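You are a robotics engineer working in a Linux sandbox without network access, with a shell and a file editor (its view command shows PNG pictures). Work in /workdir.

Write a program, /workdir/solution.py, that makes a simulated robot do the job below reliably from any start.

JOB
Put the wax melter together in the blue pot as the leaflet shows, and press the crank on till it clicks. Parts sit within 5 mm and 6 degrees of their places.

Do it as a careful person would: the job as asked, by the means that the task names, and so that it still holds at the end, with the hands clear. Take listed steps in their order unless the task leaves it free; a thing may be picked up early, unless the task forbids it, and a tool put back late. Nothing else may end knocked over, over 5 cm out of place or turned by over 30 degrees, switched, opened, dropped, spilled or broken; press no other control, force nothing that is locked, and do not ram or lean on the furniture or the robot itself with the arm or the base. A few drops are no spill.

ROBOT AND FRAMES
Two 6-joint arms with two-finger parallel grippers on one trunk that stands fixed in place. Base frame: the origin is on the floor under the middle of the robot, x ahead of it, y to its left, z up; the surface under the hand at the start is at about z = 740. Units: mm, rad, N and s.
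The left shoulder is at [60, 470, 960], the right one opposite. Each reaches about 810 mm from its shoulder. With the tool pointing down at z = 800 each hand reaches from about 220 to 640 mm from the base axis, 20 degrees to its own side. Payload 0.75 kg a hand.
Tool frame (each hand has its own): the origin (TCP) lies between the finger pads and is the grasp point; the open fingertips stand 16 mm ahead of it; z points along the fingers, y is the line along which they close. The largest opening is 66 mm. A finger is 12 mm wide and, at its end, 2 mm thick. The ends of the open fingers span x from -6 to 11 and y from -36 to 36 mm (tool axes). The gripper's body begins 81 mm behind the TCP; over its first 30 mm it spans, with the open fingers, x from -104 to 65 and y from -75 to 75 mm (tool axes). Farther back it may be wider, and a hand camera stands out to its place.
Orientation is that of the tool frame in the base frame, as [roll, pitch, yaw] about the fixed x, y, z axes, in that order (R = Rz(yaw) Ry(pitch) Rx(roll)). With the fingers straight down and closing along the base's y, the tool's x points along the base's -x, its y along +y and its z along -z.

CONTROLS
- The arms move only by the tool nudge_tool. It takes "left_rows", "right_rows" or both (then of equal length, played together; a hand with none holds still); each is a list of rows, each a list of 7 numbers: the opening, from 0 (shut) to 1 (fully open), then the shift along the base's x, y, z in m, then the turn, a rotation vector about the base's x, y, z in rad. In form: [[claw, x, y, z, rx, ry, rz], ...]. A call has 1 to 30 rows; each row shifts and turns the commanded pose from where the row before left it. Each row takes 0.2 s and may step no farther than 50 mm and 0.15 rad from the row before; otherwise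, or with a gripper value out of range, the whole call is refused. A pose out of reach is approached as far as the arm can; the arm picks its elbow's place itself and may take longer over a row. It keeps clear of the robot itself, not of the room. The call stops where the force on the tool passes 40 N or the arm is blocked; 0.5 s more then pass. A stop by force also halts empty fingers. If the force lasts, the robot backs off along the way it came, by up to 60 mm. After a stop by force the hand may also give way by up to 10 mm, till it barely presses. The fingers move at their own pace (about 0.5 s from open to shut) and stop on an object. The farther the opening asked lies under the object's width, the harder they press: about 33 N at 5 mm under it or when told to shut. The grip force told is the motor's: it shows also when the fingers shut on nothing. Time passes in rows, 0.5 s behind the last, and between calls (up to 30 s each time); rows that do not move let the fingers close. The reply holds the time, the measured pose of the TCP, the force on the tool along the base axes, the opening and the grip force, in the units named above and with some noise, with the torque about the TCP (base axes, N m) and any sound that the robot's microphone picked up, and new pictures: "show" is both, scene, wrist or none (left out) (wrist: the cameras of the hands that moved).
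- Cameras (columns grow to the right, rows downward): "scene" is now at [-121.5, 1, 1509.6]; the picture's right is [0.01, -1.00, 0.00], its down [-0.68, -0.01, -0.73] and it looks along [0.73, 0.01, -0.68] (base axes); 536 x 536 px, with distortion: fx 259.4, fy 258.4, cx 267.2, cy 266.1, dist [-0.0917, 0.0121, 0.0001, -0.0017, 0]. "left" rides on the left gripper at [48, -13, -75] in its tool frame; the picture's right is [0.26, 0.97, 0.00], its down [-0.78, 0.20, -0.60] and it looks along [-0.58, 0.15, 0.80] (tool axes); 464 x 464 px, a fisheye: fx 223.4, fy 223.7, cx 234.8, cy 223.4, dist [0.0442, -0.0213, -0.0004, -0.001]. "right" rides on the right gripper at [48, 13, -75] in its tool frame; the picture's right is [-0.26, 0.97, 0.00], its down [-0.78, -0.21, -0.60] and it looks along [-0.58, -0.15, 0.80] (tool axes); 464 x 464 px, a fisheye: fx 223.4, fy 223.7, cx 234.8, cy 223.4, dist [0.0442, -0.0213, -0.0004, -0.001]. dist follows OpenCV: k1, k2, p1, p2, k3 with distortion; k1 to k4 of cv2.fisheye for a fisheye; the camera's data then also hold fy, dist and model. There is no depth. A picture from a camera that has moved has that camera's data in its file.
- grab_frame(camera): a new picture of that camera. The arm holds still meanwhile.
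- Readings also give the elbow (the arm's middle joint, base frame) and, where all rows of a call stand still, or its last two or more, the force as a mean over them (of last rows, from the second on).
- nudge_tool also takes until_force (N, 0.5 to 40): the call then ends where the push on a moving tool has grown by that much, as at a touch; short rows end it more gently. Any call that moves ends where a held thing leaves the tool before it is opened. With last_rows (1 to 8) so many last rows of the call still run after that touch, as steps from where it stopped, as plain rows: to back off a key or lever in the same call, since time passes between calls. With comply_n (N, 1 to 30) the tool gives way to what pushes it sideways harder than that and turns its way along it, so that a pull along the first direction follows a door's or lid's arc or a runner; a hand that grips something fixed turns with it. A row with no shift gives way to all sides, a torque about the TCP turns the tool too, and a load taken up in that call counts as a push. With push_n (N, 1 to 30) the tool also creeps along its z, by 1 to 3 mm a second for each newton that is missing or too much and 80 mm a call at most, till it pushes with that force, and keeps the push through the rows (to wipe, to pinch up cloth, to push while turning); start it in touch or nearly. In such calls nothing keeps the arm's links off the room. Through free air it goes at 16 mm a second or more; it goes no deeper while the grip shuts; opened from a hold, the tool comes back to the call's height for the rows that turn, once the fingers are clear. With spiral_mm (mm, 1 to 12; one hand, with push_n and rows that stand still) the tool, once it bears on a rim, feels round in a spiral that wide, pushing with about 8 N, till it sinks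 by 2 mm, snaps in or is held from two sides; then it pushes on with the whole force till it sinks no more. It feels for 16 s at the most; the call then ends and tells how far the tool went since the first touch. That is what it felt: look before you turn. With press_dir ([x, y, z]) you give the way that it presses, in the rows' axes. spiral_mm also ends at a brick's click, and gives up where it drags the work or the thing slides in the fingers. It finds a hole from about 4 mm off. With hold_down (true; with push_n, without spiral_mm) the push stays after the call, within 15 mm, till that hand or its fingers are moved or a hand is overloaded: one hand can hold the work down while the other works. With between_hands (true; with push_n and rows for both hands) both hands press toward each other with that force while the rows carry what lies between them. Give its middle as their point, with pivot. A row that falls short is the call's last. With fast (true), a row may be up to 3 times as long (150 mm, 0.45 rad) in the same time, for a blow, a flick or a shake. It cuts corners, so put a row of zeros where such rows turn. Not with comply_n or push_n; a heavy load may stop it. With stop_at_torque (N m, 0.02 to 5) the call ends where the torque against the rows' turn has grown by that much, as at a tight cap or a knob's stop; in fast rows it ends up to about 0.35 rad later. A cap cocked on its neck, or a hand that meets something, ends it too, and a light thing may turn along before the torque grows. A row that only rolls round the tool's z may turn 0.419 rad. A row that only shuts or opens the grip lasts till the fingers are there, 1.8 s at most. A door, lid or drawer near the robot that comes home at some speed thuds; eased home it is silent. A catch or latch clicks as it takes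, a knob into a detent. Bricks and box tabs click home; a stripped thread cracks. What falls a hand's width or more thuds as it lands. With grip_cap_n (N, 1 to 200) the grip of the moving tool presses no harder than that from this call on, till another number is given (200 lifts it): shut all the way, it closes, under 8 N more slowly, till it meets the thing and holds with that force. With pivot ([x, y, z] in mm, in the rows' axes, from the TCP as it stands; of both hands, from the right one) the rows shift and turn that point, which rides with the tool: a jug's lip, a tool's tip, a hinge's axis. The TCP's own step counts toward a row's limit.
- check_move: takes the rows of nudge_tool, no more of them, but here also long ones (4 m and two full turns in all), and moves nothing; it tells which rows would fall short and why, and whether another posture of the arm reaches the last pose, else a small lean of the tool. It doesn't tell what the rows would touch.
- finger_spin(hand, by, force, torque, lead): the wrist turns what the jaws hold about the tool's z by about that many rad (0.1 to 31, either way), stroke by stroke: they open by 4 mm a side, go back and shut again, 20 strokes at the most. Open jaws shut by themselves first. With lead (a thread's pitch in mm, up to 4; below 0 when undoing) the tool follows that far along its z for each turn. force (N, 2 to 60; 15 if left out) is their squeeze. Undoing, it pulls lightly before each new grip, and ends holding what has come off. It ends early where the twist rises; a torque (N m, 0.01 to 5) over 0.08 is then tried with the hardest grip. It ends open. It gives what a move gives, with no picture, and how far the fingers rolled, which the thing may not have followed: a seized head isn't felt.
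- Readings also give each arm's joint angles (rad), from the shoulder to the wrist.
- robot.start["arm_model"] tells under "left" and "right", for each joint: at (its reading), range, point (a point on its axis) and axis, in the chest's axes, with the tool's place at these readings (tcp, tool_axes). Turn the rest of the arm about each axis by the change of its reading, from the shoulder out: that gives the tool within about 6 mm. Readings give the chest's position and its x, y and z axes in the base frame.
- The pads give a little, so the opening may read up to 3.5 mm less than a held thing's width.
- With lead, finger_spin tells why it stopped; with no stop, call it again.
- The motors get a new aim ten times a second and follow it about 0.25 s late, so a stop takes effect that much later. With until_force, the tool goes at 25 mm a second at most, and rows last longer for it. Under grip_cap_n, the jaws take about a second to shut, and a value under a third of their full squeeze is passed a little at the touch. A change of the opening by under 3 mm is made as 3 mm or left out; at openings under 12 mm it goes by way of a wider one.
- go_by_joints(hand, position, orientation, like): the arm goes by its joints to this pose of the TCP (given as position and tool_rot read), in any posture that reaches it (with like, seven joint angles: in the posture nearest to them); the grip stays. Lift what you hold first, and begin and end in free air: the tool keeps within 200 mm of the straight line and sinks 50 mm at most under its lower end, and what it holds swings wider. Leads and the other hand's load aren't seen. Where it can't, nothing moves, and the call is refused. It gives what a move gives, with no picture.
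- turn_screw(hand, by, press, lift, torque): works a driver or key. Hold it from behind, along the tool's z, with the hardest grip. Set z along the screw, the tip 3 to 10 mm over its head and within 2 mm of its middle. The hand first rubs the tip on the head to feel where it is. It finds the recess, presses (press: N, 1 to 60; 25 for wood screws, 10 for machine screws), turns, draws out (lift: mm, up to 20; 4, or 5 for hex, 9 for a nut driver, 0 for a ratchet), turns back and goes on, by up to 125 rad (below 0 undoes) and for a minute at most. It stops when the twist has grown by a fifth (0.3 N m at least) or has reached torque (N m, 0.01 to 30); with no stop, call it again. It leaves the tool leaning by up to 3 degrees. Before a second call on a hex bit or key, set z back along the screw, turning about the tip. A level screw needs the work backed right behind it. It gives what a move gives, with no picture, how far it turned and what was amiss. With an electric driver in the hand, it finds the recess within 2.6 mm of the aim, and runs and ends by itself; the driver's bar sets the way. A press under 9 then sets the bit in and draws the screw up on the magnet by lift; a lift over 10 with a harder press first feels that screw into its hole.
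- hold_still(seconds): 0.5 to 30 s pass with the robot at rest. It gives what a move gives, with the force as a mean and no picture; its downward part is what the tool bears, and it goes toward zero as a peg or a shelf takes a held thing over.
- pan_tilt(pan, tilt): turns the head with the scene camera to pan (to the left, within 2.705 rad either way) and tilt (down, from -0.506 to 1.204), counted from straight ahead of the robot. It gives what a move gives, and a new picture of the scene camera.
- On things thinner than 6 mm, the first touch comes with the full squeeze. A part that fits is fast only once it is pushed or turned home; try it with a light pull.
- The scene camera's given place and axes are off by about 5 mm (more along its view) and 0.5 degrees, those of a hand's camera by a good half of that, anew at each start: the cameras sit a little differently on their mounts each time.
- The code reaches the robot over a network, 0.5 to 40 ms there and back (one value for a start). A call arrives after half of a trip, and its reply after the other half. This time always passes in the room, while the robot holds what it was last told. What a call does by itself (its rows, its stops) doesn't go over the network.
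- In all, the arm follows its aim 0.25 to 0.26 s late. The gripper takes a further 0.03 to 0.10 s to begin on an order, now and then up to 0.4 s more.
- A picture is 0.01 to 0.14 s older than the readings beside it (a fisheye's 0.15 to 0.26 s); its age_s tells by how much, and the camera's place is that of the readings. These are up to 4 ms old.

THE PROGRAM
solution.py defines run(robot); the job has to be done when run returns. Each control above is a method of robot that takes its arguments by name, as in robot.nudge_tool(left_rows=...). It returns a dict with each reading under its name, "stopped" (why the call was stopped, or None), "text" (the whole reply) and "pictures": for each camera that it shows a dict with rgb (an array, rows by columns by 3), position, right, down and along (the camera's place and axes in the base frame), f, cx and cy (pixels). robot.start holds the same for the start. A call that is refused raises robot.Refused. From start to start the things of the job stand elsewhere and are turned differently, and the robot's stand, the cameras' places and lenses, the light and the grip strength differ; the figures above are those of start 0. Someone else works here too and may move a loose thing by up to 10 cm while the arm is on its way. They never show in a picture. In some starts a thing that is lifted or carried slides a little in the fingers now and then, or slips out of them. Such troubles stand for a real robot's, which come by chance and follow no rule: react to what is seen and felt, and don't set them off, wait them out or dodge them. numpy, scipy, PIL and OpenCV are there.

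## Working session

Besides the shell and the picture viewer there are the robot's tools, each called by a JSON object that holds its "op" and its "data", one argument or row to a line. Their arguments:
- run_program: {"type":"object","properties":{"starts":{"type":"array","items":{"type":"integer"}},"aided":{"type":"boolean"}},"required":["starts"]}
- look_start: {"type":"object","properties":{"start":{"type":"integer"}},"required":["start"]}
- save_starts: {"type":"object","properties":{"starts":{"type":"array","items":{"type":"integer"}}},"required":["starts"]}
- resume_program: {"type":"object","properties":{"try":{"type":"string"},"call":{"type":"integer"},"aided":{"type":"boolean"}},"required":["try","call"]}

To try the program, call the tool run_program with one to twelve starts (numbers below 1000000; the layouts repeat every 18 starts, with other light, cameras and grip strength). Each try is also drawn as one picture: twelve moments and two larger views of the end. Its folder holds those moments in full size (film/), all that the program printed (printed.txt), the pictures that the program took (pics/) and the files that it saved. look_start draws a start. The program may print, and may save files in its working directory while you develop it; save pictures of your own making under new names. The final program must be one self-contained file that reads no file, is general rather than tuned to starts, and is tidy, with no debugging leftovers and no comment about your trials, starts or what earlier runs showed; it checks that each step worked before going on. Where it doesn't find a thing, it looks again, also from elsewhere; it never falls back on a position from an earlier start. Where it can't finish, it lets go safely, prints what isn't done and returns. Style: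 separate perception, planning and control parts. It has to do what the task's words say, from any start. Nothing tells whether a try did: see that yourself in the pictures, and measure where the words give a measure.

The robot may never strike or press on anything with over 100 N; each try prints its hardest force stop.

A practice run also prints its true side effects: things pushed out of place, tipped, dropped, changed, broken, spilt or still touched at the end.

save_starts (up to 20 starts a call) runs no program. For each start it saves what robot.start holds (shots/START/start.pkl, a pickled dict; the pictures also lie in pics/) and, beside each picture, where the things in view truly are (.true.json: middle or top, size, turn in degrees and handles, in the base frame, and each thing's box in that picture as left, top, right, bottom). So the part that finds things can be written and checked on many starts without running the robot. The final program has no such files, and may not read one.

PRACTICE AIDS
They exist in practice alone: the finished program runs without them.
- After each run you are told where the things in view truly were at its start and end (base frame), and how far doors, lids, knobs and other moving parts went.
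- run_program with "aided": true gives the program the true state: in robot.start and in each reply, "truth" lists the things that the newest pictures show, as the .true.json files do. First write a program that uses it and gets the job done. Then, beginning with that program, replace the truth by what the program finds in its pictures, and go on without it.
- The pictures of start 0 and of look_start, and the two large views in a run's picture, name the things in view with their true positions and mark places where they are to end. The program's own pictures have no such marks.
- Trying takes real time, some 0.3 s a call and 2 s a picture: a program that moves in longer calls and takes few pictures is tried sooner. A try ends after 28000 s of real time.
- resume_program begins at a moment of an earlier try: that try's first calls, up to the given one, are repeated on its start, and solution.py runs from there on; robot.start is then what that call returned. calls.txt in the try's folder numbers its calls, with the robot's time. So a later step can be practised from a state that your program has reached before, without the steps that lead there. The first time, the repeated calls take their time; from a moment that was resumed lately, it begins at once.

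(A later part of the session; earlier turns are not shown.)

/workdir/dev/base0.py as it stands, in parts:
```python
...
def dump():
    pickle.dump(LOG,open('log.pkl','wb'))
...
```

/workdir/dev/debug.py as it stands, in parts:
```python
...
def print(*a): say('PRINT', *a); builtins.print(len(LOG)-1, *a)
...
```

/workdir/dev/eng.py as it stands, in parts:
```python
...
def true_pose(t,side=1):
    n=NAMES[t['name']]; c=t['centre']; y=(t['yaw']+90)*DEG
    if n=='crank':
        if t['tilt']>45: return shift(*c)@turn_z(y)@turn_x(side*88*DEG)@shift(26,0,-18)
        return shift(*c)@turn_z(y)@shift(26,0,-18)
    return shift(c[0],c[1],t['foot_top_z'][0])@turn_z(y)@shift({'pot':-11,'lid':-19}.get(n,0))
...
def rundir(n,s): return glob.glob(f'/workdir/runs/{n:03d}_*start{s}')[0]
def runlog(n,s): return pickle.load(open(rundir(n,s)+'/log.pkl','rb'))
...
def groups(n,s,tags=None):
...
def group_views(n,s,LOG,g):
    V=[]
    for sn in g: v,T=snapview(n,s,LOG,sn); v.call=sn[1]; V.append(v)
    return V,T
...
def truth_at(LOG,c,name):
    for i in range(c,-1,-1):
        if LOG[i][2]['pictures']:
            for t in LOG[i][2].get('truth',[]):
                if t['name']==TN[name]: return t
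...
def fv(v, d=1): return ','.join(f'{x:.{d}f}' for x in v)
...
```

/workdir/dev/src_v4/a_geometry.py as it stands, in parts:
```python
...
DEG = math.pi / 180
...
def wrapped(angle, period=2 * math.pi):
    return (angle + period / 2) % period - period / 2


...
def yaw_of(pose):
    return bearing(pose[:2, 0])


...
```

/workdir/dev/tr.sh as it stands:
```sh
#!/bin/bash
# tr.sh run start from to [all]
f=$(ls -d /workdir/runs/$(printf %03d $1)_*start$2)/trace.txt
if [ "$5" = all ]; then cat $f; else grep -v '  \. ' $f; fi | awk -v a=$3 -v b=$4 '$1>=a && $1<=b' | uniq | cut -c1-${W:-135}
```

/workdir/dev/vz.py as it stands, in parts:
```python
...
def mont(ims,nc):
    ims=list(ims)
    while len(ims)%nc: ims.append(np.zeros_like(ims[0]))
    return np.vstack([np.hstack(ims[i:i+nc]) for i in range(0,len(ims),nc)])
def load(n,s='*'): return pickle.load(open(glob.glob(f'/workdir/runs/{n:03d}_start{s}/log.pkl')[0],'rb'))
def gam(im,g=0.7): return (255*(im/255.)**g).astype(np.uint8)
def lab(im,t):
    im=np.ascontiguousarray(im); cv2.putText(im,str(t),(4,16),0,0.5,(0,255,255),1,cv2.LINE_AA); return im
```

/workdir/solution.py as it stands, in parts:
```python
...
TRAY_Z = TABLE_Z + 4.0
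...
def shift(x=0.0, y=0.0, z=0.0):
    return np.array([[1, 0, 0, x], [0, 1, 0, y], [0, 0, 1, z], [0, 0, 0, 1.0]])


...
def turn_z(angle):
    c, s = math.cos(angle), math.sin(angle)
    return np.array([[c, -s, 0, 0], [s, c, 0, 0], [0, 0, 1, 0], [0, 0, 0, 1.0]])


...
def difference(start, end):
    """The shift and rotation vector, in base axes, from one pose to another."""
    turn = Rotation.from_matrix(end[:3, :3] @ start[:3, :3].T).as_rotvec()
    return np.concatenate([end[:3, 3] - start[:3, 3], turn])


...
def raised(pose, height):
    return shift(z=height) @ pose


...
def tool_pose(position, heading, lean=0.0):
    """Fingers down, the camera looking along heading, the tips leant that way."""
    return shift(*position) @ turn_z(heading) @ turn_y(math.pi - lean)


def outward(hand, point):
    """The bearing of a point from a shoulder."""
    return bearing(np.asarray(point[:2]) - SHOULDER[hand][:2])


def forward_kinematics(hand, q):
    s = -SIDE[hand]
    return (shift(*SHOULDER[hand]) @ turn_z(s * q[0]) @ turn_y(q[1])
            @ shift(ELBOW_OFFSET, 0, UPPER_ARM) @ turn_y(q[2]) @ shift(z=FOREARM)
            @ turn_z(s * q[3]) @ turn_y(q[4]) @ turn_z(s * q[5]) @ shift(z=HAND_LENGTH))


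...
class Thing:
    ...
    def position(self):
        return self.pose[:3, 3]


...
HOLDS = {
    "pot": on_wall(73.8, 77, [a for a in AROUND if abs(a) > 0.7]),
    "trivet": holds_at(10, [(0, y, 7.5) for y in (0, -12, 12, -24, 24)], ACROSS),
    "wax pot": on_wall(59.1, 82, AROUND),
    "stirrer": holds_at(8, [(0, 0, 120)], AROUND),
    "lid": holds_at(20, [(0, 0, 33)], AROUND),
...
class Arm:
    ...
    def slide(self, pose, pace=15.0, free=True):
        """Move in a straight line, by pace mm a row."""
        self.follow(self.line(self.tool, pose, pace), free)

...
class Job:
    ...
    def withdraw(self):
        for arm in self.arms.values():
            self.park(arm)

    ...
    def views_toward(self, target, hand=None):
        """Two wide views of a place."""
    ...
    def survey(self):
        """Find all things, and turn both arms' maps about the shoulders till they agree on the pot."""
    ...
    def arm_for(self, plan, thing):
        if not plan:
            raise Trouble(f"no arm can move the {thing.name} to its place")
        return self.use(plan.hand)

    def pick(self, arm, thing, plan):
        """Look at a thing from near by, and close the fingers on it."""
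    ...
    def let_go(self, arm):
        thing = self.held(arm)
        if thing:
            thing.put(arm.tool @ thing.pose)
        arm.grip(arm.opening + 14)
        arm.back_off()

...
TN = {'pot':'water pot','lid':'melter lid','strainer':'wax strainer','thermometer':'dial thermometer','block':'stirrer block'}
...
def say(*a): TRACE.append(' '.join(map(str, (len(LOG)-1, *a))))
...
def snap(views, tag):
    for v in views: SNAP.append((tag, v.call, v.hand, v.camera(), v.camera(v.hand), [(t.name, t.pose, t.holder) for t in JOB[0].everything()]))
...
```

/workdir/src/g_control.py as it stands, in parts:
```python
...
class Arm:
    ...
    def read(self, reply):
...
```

```bash
cd /workdir/dev && cat > t9.py <<'EOF'
from eng import *
n,s=int(sys.argv[1]),sys.argv[2]
LOG,G=groups(n,s,('search',))
g=[g for g in G if g[0][2]=='right'][0]
V,T=group_views(n,s,LOG,g)
ims=[lab(cv2.resize(gam(v.lens['rgb'][...,::-1]),None,fx=1.3,fy=1.3),str(v.call)) for v in V]
cv2.imwrite('/workdir/m1.png',mont(ims,2))
EOF
python t9.py 12 49
```

```text
(no output)
```

View /workdir/m1.png

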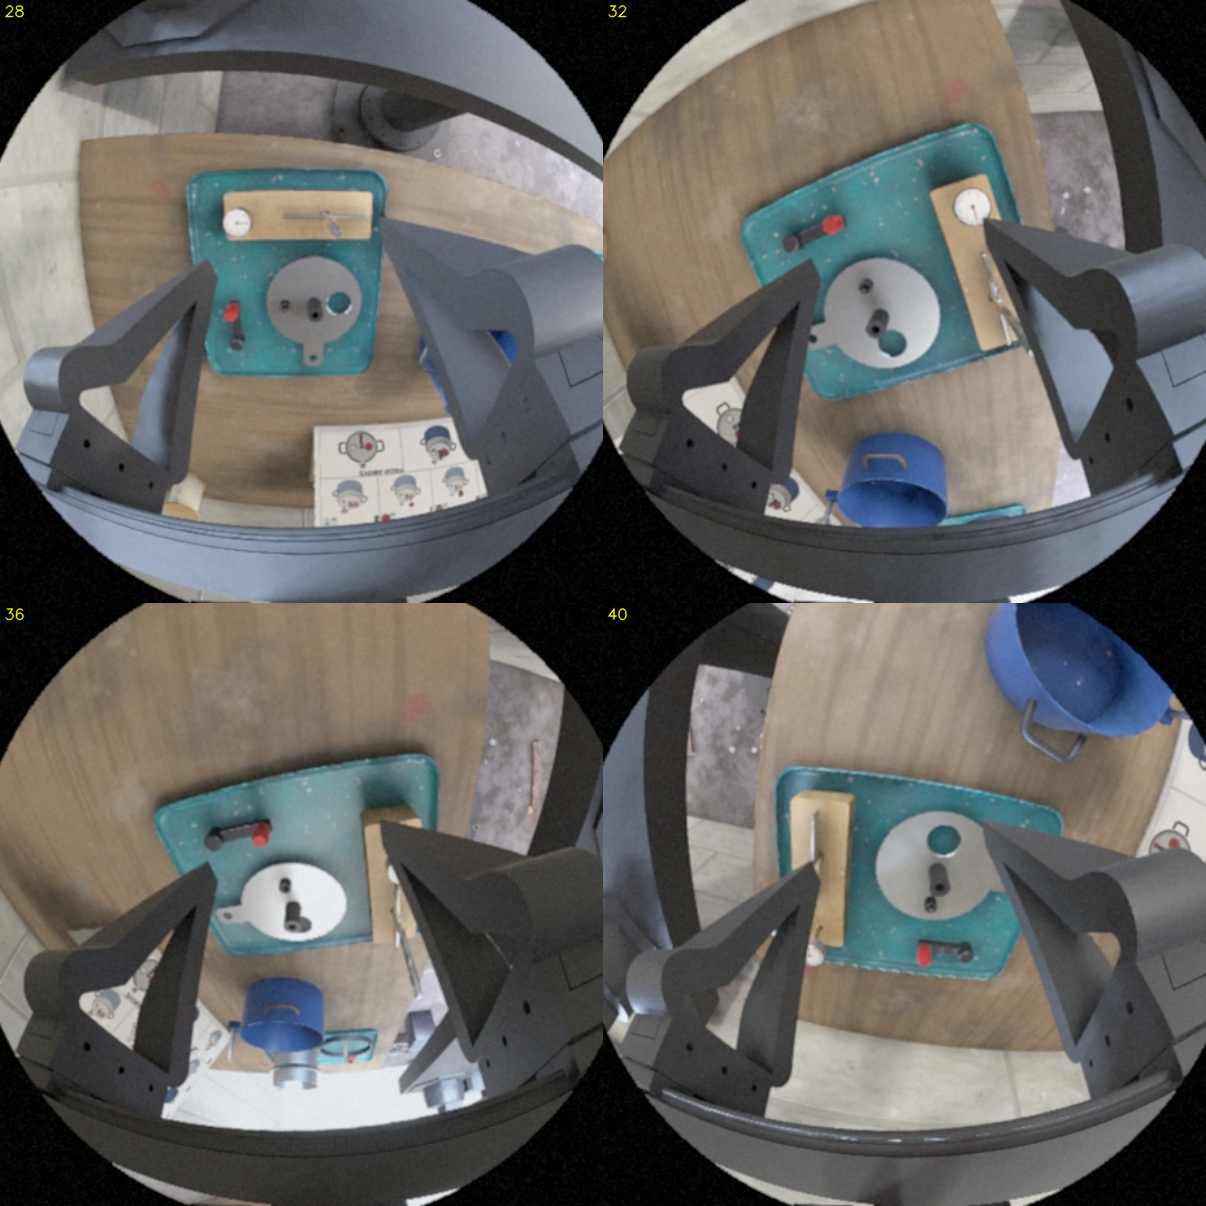

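```bash
cd /workdir && W=150 dev/tr.sh 12 46 380 449 all | grep -v "see wax\|see lid\|see crank\|PRINT" | cut -c1-125 | head -64; cd dev; cat > t10.py <<'EOF'
from eng import *
for n in map(int,sys.argv[1:]):
  for d in sorted(glob.glob(f'/workdir/runs/{n:03d}_*')):
    s=d.split('start')[-1]; LOG,SNAP=runlog(n,s); tr=open(d+'/trace.txt').read().split('\n')
    a=[int(l.split()[0]) for l in tr if 'PLAN pot' in l]; b=[int(l.split()[0]) for l in tr if 'PLAN trivet' in l]; c=[int(l.split()[0]) for l in tr if 'SHOVE' in l]
    if not(a and c): continue
    P=[true_pose(truth_at(LOG,k,'pot')) for k in (a[0]+5,b[0],c[0],len(LOG)-1)]
    print(n,s,'draw',fv((P[1]-P[0])[:2,3],0),'to',fv(P[1][:2,3],0),'turn',*[round(wrapped(yaw_of(P[i+1])-yaw_of(P[i]))/DEG) for i in range(3)],'end',fv((P[3]-P[0])[:2,3],0),round(wrapped(yaw_of(P[3])-yaw_of(P[0]))/DEG),'yaw0',round(yaw_of(P[0])/DEG),len(c)//2)
EOF
python t10.py 10 11 12
```

```text
380 grip -> 0.0 26.3
381    . l slide<return_pot at 271.4,68.5,848.7 e -1.5,-1.0,2.9 eq 1,-9,5,13,-7,-12 bias 3,0,10,-16,-11,18 F -3,5,2 w 0.0
382    . l slide<settle at 280.1,60.4,824.5 e -0.4,-1.7,1.5 eq -0,-2,-2,12,-4,-8 bias 3,1,10,-21,-10,21 F -1,5,3 w 0.0
383    . l creep<settle at 280.8,60.8,824.2 e 0.3,-1.3,1.1 eq -0,-1,-1,1,-5,-2 bias 3,1,10,-22,-9,21 F 0,-1,2 w 0.0
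384    . r swing<travel at 199.8,-75.7,887.2 e -0.1,-1.6,-0.6 eq -2,-3,5,5,-3,-11 bias 1,-1,3,-4,-1,10 F 1,-0,3 w 65.9
385    . r slide<travel at 200.1,-74.8,864.6 e 0.1,-0.8,0.5 eq -3,-5,4,3,-6,-7 bias 2,0,2,-4,0,12 F 0,2,3 w 65.9
386 grip -> 0.0 25.5
387    . r slide<return_pot at 236.7,-53.9,815.2 e -11.4,-5.5,16.2 eq 24,-63,39,40,10,-27 bias -13,47,-25,-33,-4,29 F -2,-6,4
388    . r slide<settle at 236.7,-53.9,815.2 e -25.6,-13.1,35.3 eq 57,-136,87,104,33,-70 bias -55,80,-80,-80,-26,80 F -2,-4,2
389    . r slide<settle at 254.8,-43.6,816.7 e -7.5,-2.7,36.8 eq 16,-113,49,54,9,-16 bias -64,80,-80,-80,-30,80 F -2,-5,3 w 0
390    . r creep<settle at 254.8,-43.6,816.7 e -2.7,0.1,36.8 eq 1,-108,1,222,-2,-184 bias -64,80,-80,-80,-29,80 F -2,-5,3 w 0
391    . r creep<settle at 254.8,-43.6,816.7 e -2.7,0.1,36.8 eq 0,-109,0,227,-4,-189 bias -64,80,-80,-80,-28,80 F -2,-5,3 w 0
392    . r creep<settle at 255.0,-43.4,816.5 e -2.5,0.3,36.6 eq -0,-107,-1,226,-4,-187 bias -64,80,-80,-80,-27,80 F -1,-5,4 w
393    . r creep<settle at 255.0,-43.4,816.5 e -2.6,0.2,36.6 eq 0,-107,0,223,-4,-183 bias -64,80,-80,-80,-26,80 F -1,-5,4 w 0
394    both l 281.7,61.4,806.1 F 2,-2,2 r 270.0,-34.9,803.3 F -2,-5,3
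395    both l 290.2,60.4,806.1 F -6,6,4 r 271.5,-36.5,797.6 F -2,-1,2
396    both l 289.5,59.8,805.2 F -6,8,3 r 271.5,-36.5,797.6 F -2,-1,2
397    both l 324.3,58.1,805.2 F -6,7,4 r 302.1,-47.4,785.7 F -7,-8,4
398    both l 350.2,59.0,806.6 F -5,7,2 r 328.7,-47.9,788.0 F -6,-9,2
399    both l 364.4,59.0,803.8 F -8,8,2 r 343.8,-47.0,786.8 F -10,-11,1
400    both l 387.8,56.7,805.9 F -5,8,1 r 369.4,-49.7,789.9 F -7,-9,2
401    both l 404.3,58.3,803.0 F -9,8,2 r 382.9,-48.6,787.7 F -10,-10,3
402    both l 425.2,53.0,805.3 F -6,7,2 r 410.5,-55.1,789.6 F -8,-8,3
403    both l 440.9,54.8,803.8 F -10,10,2 r 422.2,-53.7,787.5 F -11,-9,4
404    both l 445.3,55.3,805.1 F -11,10,2 r 426.0,-54.4,788.3 F -9,-9,3
405    . l relax<return_pot at 417.4,59.4,822.0 e -26.3,2.7,0.4 eq 41,-57,109,-53,-55,90 bias 3,1,10,-22,-9,21 F 10,-9,-4 w 0
406    . l slide<back_off at 348.4,96.4,920.7 e -32.1,3.1,-1.7 eq 62,-60,95,-53,-24,98 bias -43,45,-62,17,6,-54 F 5,-6,-2 w 0
407    . r relax<return_pot at 384.9,-65.5,869.4 e -35.4,-8.2,65.7 eq 69,-199,81,198,136,-102 bias -64,80,-80,-80,-26,80 F 4,
408    . r slide<back_off at 281.4,-94.7,1031.9 e -35.8,-0.1,76.5 eq 115,-112,-128,74,291,-8 bias -80,80,19,-80,-80,80 F 1,1,
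409    . l swing<travel at 313.2,477.9,1088.0 e -16.8,8.0,8.0 eq -48,-58,24,21,27,-65 bias -8,80,-77,4,-12,-6 F 1,-1,-3 w 0.0
410    . r swing<travel at 360.5,-72.6,994.9 e -22.3,-37.2,29.9 eq 8,-217,297,-54,-42,186 bias -80,80,-80,-41,-50,-65 F -9,-1
413    . r swing<travel at 449.2,-146.1,1019.6 e -21.1,-30.1,54.6 eq 13,-185,142,-78,23,31 bias -80,80,-80,18,-65,-80 F 10,10
414   seek lid 0.68 (477.6,13.8,847.8 y-114.6 t0.4) T[472.7,14.4,848 y-114 t0]
414   see pot 0.57 (476.3,13.6,739.6 y-114.4 t0.8) T[471.5,15.0,740 y-114 t0]
414 SHOVE left (425.7,86.2,808.7 y124.8 t148.0) q 0.80,0.55,1.78,0.31,0.28,-0.49 way 32.1,-19.9,0.0
414 SHOVE right (404.3,-37.9,794.7 y-144.4 t148.0) q 0.98,0.65,1.66,-0.57,0.35,0.79 way 32.1,-19.9,0.0
415    . r swing<travel at 291.5,-498.2,1164.5 e -38.5,-28.2,84.5 eq -127,-91,-210,6,257,-128 bias 17,80,80,16,-80,18 F 4,1,4
416    . l swing<travel at 377.2,121.7,894.4 e -15.2,-12.4,-7.5 eq 51,8,20,-34,-39,70 bias -45,78,-80,27,15,-58 F 0,-1,4 w 0.
416 grip -> 0.0 25.8
417    . l slide<return_pot at 413.8,101.5,816.1 e -4.3,4.4,-13.7 eq 1,18,26,30,-34,-28 bias -45,67,-80,7,38,-40 F -4,3,3 w 0
418    . l slide<settle at 419.3,92.6,796.1 e -6.4,6.3,-12.5 eq 2,11,26,3,-16,-3 bias -46,62,-80,6,47,-39 F -4,5,2 w 0.0
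419    . l slide<settle at 418.2,93.3,797.9 e -7.5,7.1,-10.8 eq 1,5,27,1,-5,-3 bias -46,61,-80,6,48,-38 F -0,-0,-4 w 0.0
420    . l creep<settle at 419.2,92.5,800.7 e -6.5,5.0,-8.3 eq 0,4,22,27,-3,-31 bias -46,60,-80,-11,49,-17 F 5,-5,-4 w 0.0
421    . l creep<settle at 420.2,92.9,801.7 e -5.3,4.8,-7.2 eq 0,3,17,1,1,-0 bias -46,59,-80,-12,49,-17 F 4,-5,-3 w 0.0
422    . l creep<settle at 419.6,93.2,801.1 e -5.7,4.3,-7.8 eq -0,4,22,70,-7,-71 bias -46,58,-80,-64,51,36 F 6,-5,-4 w 0.0
423    . l creep<settle at 418.8,93.3,802.3 e -5.9,3.3,-6.8 eq 0,4,11,4,13,-5 bias -46,57,-80,-64,44,37 F 5,-6,-4 w 0.0
424    . r swing<travel at 252.9,-88.2,910.2 e -104.0,-16.4,22.3 eq 197,-177,127,84,202,89 bias -80,80,-17,-47,-80,-49 F -0,1
425 grip -> 0.0 24.1
426    . r slide<return_pot at 350.6,-70.4,866.6 e -42.9,-24.8,50.7 eq 59,-207,142,31,115,-21 bias -80,80,-80,-68,-80,-36 F -
427    . r slide<settle at 375.8,-47.1,863.3 e -28.5,-9.2,68.7 eq 53,-205,107,-19,91,13 bias -80,80,-80,-56,-80,-43 F -3,-6,1
428    . r slide<settle at 376.0,-48.2,863.8 e -28.3,-10.3,69.2 eq 52,-209,113,-23,87,15 bias -80,80,-80,-42,-80,-50 F -4,-6,
429    . r creep<settle at 349.0,-42.8,848.2 e -33.0,-5.2,58.0 eq 57,-183,80,233,94,-221 bias -80,80,-80,-80,-80,80 F 4,6,-3 
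430    . r creep<settle at 322.8,-34.1,844.7 e -41.8,-5.1,52.3 eq 73,-183,66,562,57,-445 bias -80,80,-80,-80,-80,80 F 3,7,-3 
431    . r creep<settle at 306.9,-13.2,861.0 e -41.9,-9.3,47.0 eq 85,-189,59,547,-65,-433 bias -80,80,-80,-80,-31,80 F 3,7,-3
432    . r creep<settle at 298.3,-4.3,889.7 e -38.7,-3.9,60.8 eq 106,-217,79,246,-82,-130 bias -80,80,-80,-80,30,80 F 0,2,3 w
434    both l 423.0,92.3,784.5 F -5,6,2 r 379.1,-67.4,841.3 F -5,-7,0
435    both l 443.5,88.2,786.6 F -7,9,3 r 409.4,-61.9,800.7 F -5,-6,2
436    both l 457.5,78.2,787.0 F -7,11,1 r 422.6,-69.8,801.8 F -5,-7,2
437    both l 468.3,70.0,785.1 F -8,12,2 r 435.3,-78.9,801.2 F -7,-7,2
438    both l 469.2,70.3,784.5 F -8,12,1 r 435.3,-78.8,801.2 F -7,-9,1
439    . l relax<return_pot at 461.7,86.4,788.7 e -5.0,13.5,-12.2 eq 3,-0,38,-97,-8,104 bias -46,57,-80,-64,44,37 F 5,-5,-5 w
440    . l slide<back_off at 422.3,141.3,882.7 e -1.8,15.8,-4.3 eq -3,-16,34,-86,10,92 bias -45,66,-80,0,40,-33 F 5,-5,-2 w 0
441    . r relax<return_pot at 405.6,-112.2,881.4 e -26.0,-32.1,64.0 eq 35,-200,86,-5,205,93 bias -80,80,-80,-80,30,80 F 6,7,
442    . r slide<back_off at 322.3,-146.6,1054.8 e -26.9,-21.2,76.9 eq 77,-99,-132,-35,339,94 bias -80,80,22,-56,-80,9 F 1,-1
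10 18 draw -98,-24 to 348,-10 turn 5 0 -5 end 2,1 0 yaw0 -78 1
10 20 draw -167,42 to 335,-14 turn -4 8 -11 end 0,-4 -7 yaw0 -89 1
10 22 draw -165,-10 to 354,-26 turn -5 0 -2 end -5,-2 -7 yaw0 -23 1
10 24 draw -172,19 to 333,-19 turn -6 2 9 end 2,0 5 yaw0 92 1
10 25 draw -152,-21 to 284,-12 turn 1 0 5 end 1,4 6 yaw0 -4 1
10 27 draw -156,9 to 397,-13 turn -1 0 5 end 2,-1 4 yaw0 -88 1
10 29 draw -160,-7 to 404,-7 turn 11 0 -5 end -11,3 6 yaw0 -160 1
10 30 draw -50,9 to 416,-19 turn -15 0 -4 end 4,-4 -19 yaw0 28 1
10 31 draw -176,8 to 328,-19 turn -6 0 0 end 3,-2 -6 yaw0 -8 1
10 32 draw -152,12 to 293,-12 turn -17 0 10 end 6,-2 -7 yaw0 -178 1
10 33 draw -125,-0 to 299,-15 turn -3 0 1 end 2,-1 -2 yaw0 -1 1
11 20 draw -171,45 to 331,-11 turn -1 0 -10 end 0,-2 -11 yaw0 -89 1
11 24 draw -166,12 to 340,-26 turn -8 0 14 end -2,1 6 yaw0 92 1
11 26 draw -167,44 to 381,-32 turn -5 0 -9 end 1,-3 -14 yaw0 5 1
11 29 draw -154,-7 to 410,-7 turn 14 0 -12 end -17,0 2 yaw0 -160 1
11 34 draw -156,51 to 296,-42 turn 4 0 -2 end 4,-5 2 yaw0 7 1
11 35 draw -149,47 to 288,-12 turn -2 0 -4 end -2,-5 -6 yaw0 14 1
11 37 draw -164,3 to 288,-13 turn -2 0 -1 end 0,-1 -3 yaw0 -39 1
11 39 draw -121,76 to 345,6 turn -15 0 7 end -20,2 -8 yaw0 158 1
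11 41 draw -174,12 to 334,-12 turn -2 0 3 end 3,-1 1 yaw0 179 1
12 27 draw -161,11 to 392,-11 turn -2 0 6 end 1,-1 4 yaw0 -88 1
12 42 draw -172,23 to 333,-15 turn -5 0 10 end 1,0 5 yaw0 92 1
12 43 draw -153,-21 to 283,-12 turn 0 0 0 end -2,3 0 yaw0 -4 1
12 44 draw -171,52 to 377,-24 turn -4 0 -3 end 2,-4 -7 yaw0 5 1
12 45 draw -152,2 to 400,-20 turn -4 0 -14 end 2,-1 -18 yaw0 -88 1
12 46 draw -165,8 to 339,2 turn 12 0 16 end -19,-2 28 yaw0 -141 2
12 47 draw -169,-13 to 396,-14 turn 9 0 -8 end 2,0 1 yaw0 -160 1
12 48 draw -162,6 to 396,-16 turn -1 0 -6 end 3,-1 -7 yaw0 29 1
12 50 draw -162,25 to 283,1 turn -5 0 3 end 1,-0 -2 yaw0 -178 1
12 51 draw -135,5 to 289,-10 turn 1 0 1 end 0,-1 2 yaw0 -1 1
12 54 draw -193,-42 to 341,-13 turn 1 0 -8 end -1,3 -7 yaw0 -77 1
```

```bash
cd /workdir && cat build.sh && cat > dev/probe1.py <<'EOF'

# ---- practice: map the body, and drop things on purpose to get pictures of them lying
def work(s):
    rng = np.random.RandomState(int(abs(s.robot.start['pictures']['scene']['position'][0]) * 1000) % 99991)
    s.survey()
    s.withdraw()
    arm, out = s.arms['right'], []
    for k in range(25):
        p = (rng.uniform(130, 270), rng.uniform(-260, 60), 1040)
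        pose = tool_pose(p, outward('right', p) + rng.uniform(-1.2, 0.5), rng.uniform(0, 0.8)) @ turn_z(rng.choice([0, 0, rng.uniform(-2, 2)]))
        d = difference(forward_kinematics('right', arm.command), pose) / (1000, 1000, 1000, 1, 1, 1)
        r = s.robot.check_move(right_rows=[[1.0, *map(float, d)]] + [[1.0, 0, 0, -0.01, 0, 0, 0]] * 28)
        out.append((pose, r['text']))
    pickle.dump(out, open('body.pkl', 'wb'))
    for name in ('thermometer', 'stirrer'):
        thing = s.things[name]
        plan = s.plan(thing, [thing.pose], HOLDS[name])
        arm = s.arm_for(plan, thing)
        try: s.pick(arm, thing, plan)
        except Trouble: s.pick(arm, thing, s.plan(thing, [thing.pose], HOLDS[name]))
        arm.slide(raised(arm.tool, rng.uniform(36, 50)), 9)
        a = rng.uniform(0, 6.28); r = rng.choice([5, 8, 20])
        arm.slide(shift(r * math.cos(a), r * math.sin(a)) @ arm.tool, 9)
        s.let_go(arm)
        views = s.views_toward(np.append(thing.position[:2], TRAY_Z)); snap(views, 'drop')
        say('dropped', name, TRUTH.get(TN.get(name, name)))
    views = s.views_toward(np.append(s.trays[1].position[:2], TRAY_Z)); snap(views, 'drop')
Job.work = work
EOF
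./build.sh && cat dev/probe1.py >> solution.py
```

```text
#!/bin/bash
# ./build.sh -> with tracing ; ./build.sh final -> clean
cd /workdir
if [ "$1" = final ]; then cat src/*.py > solution.py; else cat src/*.py dev/debug.py $@ > solution.py; fi
python3 -c "import solution" && wc -l solution.py; rm -rf __pycache__
1957 solution.py
```

{"op": "run_program", "data": {
  "starts": [0,2,4,7,9,12],
  "aided": true
}}

```text
start 0: the program ran to its end; ended at 208 s after 120 calls; force stops 0; side effects: none; picture: runs/013_start0/film.png
truly, at the start (base frame, mm): water pot middle [537.0, 18.0, 807.0], turned -167.0 degrees; trivet middle [378.0, 242.0, 751.0], turned -90.0 degrees; wax pot middle [516.0, 306.0, 791.0], turned -90.0 degrees; stirrer middle [353.0, -265.0, 820.0], turned -90.0 degrees; melter lid middle [492.0, -275.0, 766.0], turned -90.0 degrees; wax strainer middle [541.0, 201.0, 760.0], turned -84.0 degrees; stopper middle [363.0, 352.0, 755.0], turned -90.0 degrees; dial thermometer middle [353.0, -356.0, 784.0], turned -90.0 degrees; crank middle [537.0, -392.0, 753.0], turned 17.0 degrees; stirrer block middle [353.0, -295.0, 760.0], turned -90.0 degrees; lid tray middle [448.0, -310.0, 746.0], turned -90.0 degrees; pot tray middle [448.0, 270.0, 746.0], turned -90.0 degrees
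truly, at the end (base frame, mm): water pot middle [537.0, 18.0, 807.0], turned -167.0 degrees; trivet middle [378.0, 242.0, 751.0], turned -90.0 degrees; wax pot middle [516.0, 306.0, 791.0], turned -90.0 degrees; stirrer middle [448.0, -247.0, 759.0], turned -76.0 degrees; melter lid middle [492.0, -275.0, 766.0], turned -90.0 degrees; wax strainer middle [541.0, 201.0, 760.0], turned -84.0 degrees; stopper middle [363.0, 352.0, 755.0], turned -90.0 degrees; dial thermometer middle [440.0, -380.0, 779.0], turned -143.0 degrees; crank middle [537.0, -392.0, 753.0], turned 17.0 degrees; stirrer block middle [351.0, -295.0, 760.0], turned -89.0 degrees; lid tray middle [448.0, -310.0, 746.0], turned -90.0 degrees; pot tray middle [448.0, 270.0, 746.0], turned -90.0 degrees
120 clock 208.2 cpu 43 wall 225

start 2: the program ran to its end; ended at 207 s after 116 calls; force stops 0; side effects: none; picture: runs/013_start2/film.png
truly, at the start (base frame, mm): water pot middle [502.0, -67.0, 807.0], turned -179.0 degrees; trivet middle [377.0, 223.0, 751.0], turned -95.0 degrees; wax pot middle [520.0, 275.0, 791.0], turned -95.0 degrees; stirrer middle [343.0, -265.0, 820.0], turned -90.0 degrees; melter lid middle [482.0, -276.0, 766.0], turned -90.0 degrees; wax strainer middle [532.0, 160.0, 760.0], turned -95.0 degrees; stopper middle [372.0, 334.0, 755.0], turned -95.0 degrees; dial thermometer middle [343.0, -356.0, 784.0], turned -90.0 degrees; crank middle [506.0, -395.0, 753.0], turned -41.0 degrees; stirrer block middle [343.0, -295.0, 760.0], turned -90.0 degrees; pot tray middle [449.0, 245.0, 746.0], turned -95.0 degrees; lid tray middle [438.0, -311.0, 746.0], turned -90.0 degrees
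truly, at the end (base frame, mm): water pot middle [502.0, -67.0, 807.0], turned -179.0 degrees; trivet middle [377.0, 223.0, 751.0], turned -95.0 degrees; wax pot middle [520.0, 275.0, 791.0], turned -95.0 degrees; stirrer middle [332.0, -286.0, 847.0], turned -91.0 degrees; melter lid middle [482.0, -276.0, 766.0], turned -90.0 degrees; wax strainer middle [532.0, 160.0, 760.0], turned -95.0 degrees; stopper middle [372.0, 334.0, 755.0], turned -95.0 degrees; dial thermometer middle [397.0, -413.0, 779.0], turned 160.0 degrees; crank middle [506.0, -395.0, 753.0], turned -41.0 degrees; stirrer block middle [342.0, -296.0, 760.0], turned -91.0 degrees; lid tray middle [438.0, -311.0, 746.0], turned -90.0 degrees; pot tray middle [449.0, 245.0, 746.0], turned -95.0 degrees
116 clock 207.2 cpu 42 wall 226

start 4: the program ran to its end; ended at 208 s after 116 calls; force stops 0; side effects: none; picture: runs/013_start4/film.png
truly, at the start (base frame, mm): water pot middle [529.0, -20.0, 807.0], turned -113.0 degrees; trivet middle [379.0, 241.0, 751.0], turned -89.0 degrees; wax pot middle [517.0, 307.0, 791.0], turned -89.0 degrees; stirrer middle [353.0, -265.0, 820.0], turned -90.0 degrees; melter lid middle [492.0, -275.0, 766.0], turned -90.0 degrees; wax strainer middle [526.0, 167.0, 760.0], turned 151.0 degrees; stopper middle [363.0, 351.0, 755.0], turned -89.0 degrees; dial thermometer middle [353.0, -356.0, 784.0], turned -90.0 degrees; crank middle [524.0, -388.0, 753.0], turned -111.0 degrees; pot tray middle [449.0, 270.0, 746.0], turned -89.0 degrees; stirrer block middle [353.0, -295.0, 760.0], turned -90.0 degrees; lid tray middle [448.0, -310.0, 746.0], turned -90.0 degrees
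truly, at the end (base frame, mm): water pot middle [529.0, -20.0, 807.0], turned -113.0 degrees; trivet middle [379.0, 241.0, 751.0], turned -89.0 degrees; wax pot middle [517.0, 307.0, 791.0], turned -89.0 degrees; stirrer middle [359.0, -270.0, 847.0], turned -90.0 degrees; melter lid middle [492.0, -275.0, 766.0], turned -90.0 degrees; wax strainer middle [526.0, 167.0, 760.0], turned 151.0 degrees; stopper middle [363.0, 351.0, 755.0], turned -89.0 degrees; dial thermometer middle [401.0, -409.0, 782.0], turned 139.0 degrees; crank middle [524.0, -388.0, 753.0], turned -111.0 degrees; stirrer block middle [352.0, -296.0, 760.0], turned -90.0 degrees; lid tray middle [448.0, -310.0, 746.0], turned -90.0 degrees; pot tray middle [449.0, 270.0, 746.0], turned -89.0 degrees
116 clock 207.8 cpu 42 wall 214

start 7: the program ran to its end; ended at 206 s after 119 calls; force stops 0; side effects: none; picture: runs/013_start7/film.png
truly, at the start (base frame, mm): water pot middle [447.0, 8.0, 807.0], turned -94.0 degrees; trivet middle [327.0, 241.0, 751.0], turned -91.0 degrees; wax pot middle [466.0, 302.0, 791.0], turned -91.0 degrees; stirrer middle [299.0, -276.0, 820.0], turned -87.0 degrees; melter lid middle [438.0, -279.0, 766.0], turned -87.0 degrees; wax strainer middle [442.0, 184.0, 760.0], turned -106.0 degrees; stopper middle [315.0, 351.0, 755.0], turned -91.0 degrees; dial thermometer middle [304.0, -367.0, 784.0], turned -87.0 degrees; crank middle [487.0, -396.0, 753.0], turned 176.0 degrees; stirrer block middle [300.0, -306.0, 760.0], turned -87.0 degrees; lid tray middle [396.0, -316.0, 746.0], turned -87.0 degrees; pot tray middle [398.0, 267.0, 746.0], turned -91.0 degrees; melter leaflet middle [708.0, 12.0, 873.0], turned -91.0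 degrees
truly, at the end (base frame, mm): water pot middle [447.0, 8.0, 807.0], turned -94.0 degrees; trivet middle [327.0, 241.0, 751.0], turned -91.0 degrees; wax pot middle [466.0, 302.0, 791.0], turned -91.0 degrees; stirrer middle [380.0, -226.0, 765.0], turned -67.0 degrees; melter lid middle [438.0, -279.0, 766.0], turned -87.0 degrees; wax strainer middle [442.0, 184.0, 760.0], turned -106.0 degrees; stopper middle [315.0, 351.0, 755.0], turned -91.0 degrees; dial thermometer middle [388.0, -448.0, 757.0], turned 18.0 degrees; crank middle [487.0, -395.0, 753.0], turned 176.0 degrees; stirrer block middle [300.0, -309.0, 760.0], turned -87.0 degrees; lid tray middle [396.0, -316.0, 746.0], turned -87.0 degrees; pot tray middle [398.0, 267.0, 746.0], turned -91.0 degrees
119 clock 205.9 cpu 35 wall 198

start 9: the program ran to its end; ended at 156 s after 86 calls; force stops 0; side effects: none; picture: runs/013_start9/film.png
truly, at the start (base frame, mm): water pot middle [553.0, -33.0, 807.0], turned -178.0 degrees; trivet middle [436.0, 210.0, 751.0], turned -91.0 degrees; wax pot middle [576.0, 272.0, 791.0], turned -91.0 degrees; stirrer middle [403.0, -265.0, 820.0], turned -90.0 degrees; melter lid middle [542.0, -275.0, 766.0], turned -90.0 degrees; wax strainer middle [596.0, 158.0, 760.0], turned -91.0 degrees; stopper middle [423.0, 321.0, 755.0], turned -91.0 degrees; dial thermometer middle [404.0, -356.0, 784.0], turned -90.0 degrees; crank middle [571.0, -384.0, 753.0], turned -116.0 degrees; pot tray middle [507.0, 237.0, 746.0], turned -91.0 degrees; stirrer block middle [403.0, -295.0, 760.0], turned -90.0 degrees; lid tray middle [498.0, -310.0, 746.0], turned -90.0 degrees
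truly, at the end (base frame, mm): water pot middle [553.0, -33.0, 807.0], turned -178.0 degrees; trivet middle [436.0, 210.0, 751.0], turned -91.0 degrees; wax pot middle [576.0, 272.0, 791.0], turned -91.0 degrees; stirrer middle [403.0, -266.0, 820.0], turned -90.0 degrees; melter lid middle [542.0, -275.0, 766.0], turned -90.0 degrees; wax strainer middle [596.0, 158.0, 760.0], turned -91.0 degrees; stopper middle [423.0, 321.0, 755.0], turned -91.0 degrees; dial thermometer middle [403.0, -357.0, 784.0], turned -93.0 degrees; crank middle [571.0, -384.0, 753.0], turned -116.0 degrees; stirrer block middle [402.0, -296.0, 760.0], turned -90.0 degrees; lid tray middle [498.0, -310.0, 746.0], turned -90.0 degrees; pot tray middle [507.0, 237.0, 746.0], turned -91.0 degrees
84 ! ['stopped in row 5 (right hand): the held thing left the tool; the commanded pose is now the measured one']
84 Stopped, as a move was stopped: stopped in row 5 (right hand): the held thing left the tool; the commanded pose is now the measured one. Not put in: trivet, wax pot, stirrer, lid, strainer, stopper, thermometer, crank
86 clock 155.9 cpu 42 wall 188

start 12: the program ran to its end; ended at 204 s after 123 calls; force stops 0; side effects: none; picture: runs/013_start12/film.png
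truly, at the start (base frame, mm): water pot middle [568.0, -17.0, 807.0], turned -61.0 degrees; trivet middle [428.0, 242.0, 751.0], turned -90.0 degrees; wax pot middle [566.0, 306.0, 791.0], turned -90.0 degrees; stirrer middle [401.0, -275.0, 820.0], turned -88.0 degrees; melter lid middle [540.0, -282.0, 766.0], turned -88.0 degrees; wax strainer middle [531.0, 178.0, 760.0], turned 87.0 degrees; stopper middle [413.0, 352.0, 755.0], turned -90.0 degrees; dial thermometer middle [404.0, -366.0, 784.0], turned -88.0 degrees; crank middle [558.0, -400.0, 753.0], turned -162.0 degrees; pot tray middle [498.0, 270.0, 746.0], turned -90.0 degrees; stirrer block middle [402.0, -305.0, 760.0], turned -88.0 degrees; lid tray middle [497.0, -318.0, 746.0], turned -88.0 degrees
truly, at the end (base frame, mm): water pot middle [568.0, -17.0, 807.0], turned -61.0 degrees; trivet middle [428.0, 242.0, 751.0], turned -90.0 degrees; wax pot middle [566.0, 306.0, 791.0], turned -90.0 degrees; stirrer middle [400.0, -276.0, 820.0], turned -77.0 degrees; melter lid middle [540.0, -282.0, 766.0], turned -88.0 degrees; wax strainer middle [531.0, 178.0, 760.0], turned 87.0 degrees; stopper middle [413.0, 352.0, 755.0], turned -90.0 degrees; dial thermometer middle [498.0, -404.0, 779.0], turned -128.0 degrees; crank middle [558.0, -400.0, 753.0], turned -162.0 degrees; stirrer block middle [401.0, -307.0, 760.0], turned -88.0 degrees; lid tray middle [497.0, -318.0, 746.0], turned -88.0 degrees; pot tray middle [498.0, 270.0, 746.0], turned -90.0 degrees
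123 clock 203.6 cpu 34 wall 194
```

```bash
cd /workdir/dev && grep -h dropped ../runs/013_*/trace.txt | cut -c1-230; cat > t9.py <<'EOF'
from eng import *
ims=[]
for s in (0,2,4,7,12):
    LOG,G=groups(13,s,('drop',))
    g=G[-1][-2:]
    V,T=group_views(13,s,LOG,g)
    for v in V: ims.append(lab(cv2.resize(gam(v.lens['rgb'][90:370,90:370,::-1]),None,fx=1.4,fy=1.4),f'{s}:{v.call}'))
cv2.imwrite('/workdir/m1.png',mont(ims[:8],4))
import re
for p,t in pickle.load(open(rundir(13,0)+'/body.pkl','rb'))[:3]: print(t[:400])
EOF
python t9.py
```

```text
93 dropped thermometer {'name': 'dial thermometer', 'centre': [440.0, -380.0, 779.0], 'size': [30.0, 30.0, 71.0], 'yaw': -143.0, 'tilt': 180, 'foot_top_z': [744.0, 815.0]}
115 dropped stirrer {'name': 'stirrer', 'centre': [448.0, -247.0, 759.0], 'size': [94.0, 8.0, 142.0], 'yaw': -76.0, 'tilt': 90, 'foot_top_z': [747.0, 771.0]}
94 dropped thermometer {'name': 'dial thermometer', 'centre': [498.0, -404.0, 779.0], 'size': [30.0, 30.0, 71.0], 'yaw': -128.0, 'tilt': 180, 'foot_top_z': [744.0, 815.0]}
114 dropped stirrer {'name': 'stirrer', 'centre': [400.0, -276.0, 820.0], 'size': [94.0, 8.0, 142.0], 'yaw': -77.0, 'tilt': 0, 'foot_top_z': [749.0, 891.0]}
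92 dropped thermometer {'name': 'dial thermometer', 'centre': [397.0, -413.0, 779.0], 'size': [30.0, 30.0, 71.0], 'yaw': 160.0, 'tilt': 180, 'foot_top_z': [744.0, 815.0]}
111 dropped stirrer {'name': 'stirrer', 'centre': [332.0, -286.0, 847.0], 'size': [94.0, 8.0, 142.0], 'yaw': -91.0, 'tilt': 0, 'foot_top_z': [776.0, 918.0]}
93 dropped thermometer {'name': 'dial thermometer', 'centre': [401.0, -409.0, 782.0], 'size': [30.0, 30.0, 71.0], 'yaw': 139.0, 'tilt': 158, 'foot_top_z': [741.0, 823.0]}
111 dropped stirrer {'name': 'stirrer', 'centre': [359.0, -270.0, 847.0], 'size': [94.0, 8.0, 142.0], 'yaw': -90.0, 'tilt': 0, 'foot_top_z': [776.0, 918.0]}
93 dropped thermometer {'name': 'dial thermometer', 'centre': [388.0, -448.0, 757.0], 'size': [30.0, 30.0, 71.0], 'yaw': 18.0, 'tilt': 86, 'foot_top_z': [733.0, 780.0]}
112 dropped stirrer {'name': 'stirrer', 'centre': [380.0, -226.0, 765.0], 'size': [94.0, 8.0, 142.0], 'yaw': -67.0, 'tilt': 104, 'foot_top_z': [738.0, 791.0]}
every row is in reach
right hand would fall short: row 26, 27, 28, 29 (row 26: the arm would meet the robot's body; short by 13.0 mm and 0.0 rad; no clear posture reaches the last pose from here; it does with the tool turned by [-0.052, 0.506, 0.087] rad about the base axes)
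right hand would fall short: row 27, 28, 29 (row 27: the arm would meet the robot's body; short by 11.0 mm and 0.0 rad; no clear posture reaches the last pose from here; it does with the tool turned by [-0.227, 0.14, 0.0] rad about the base axes)
```

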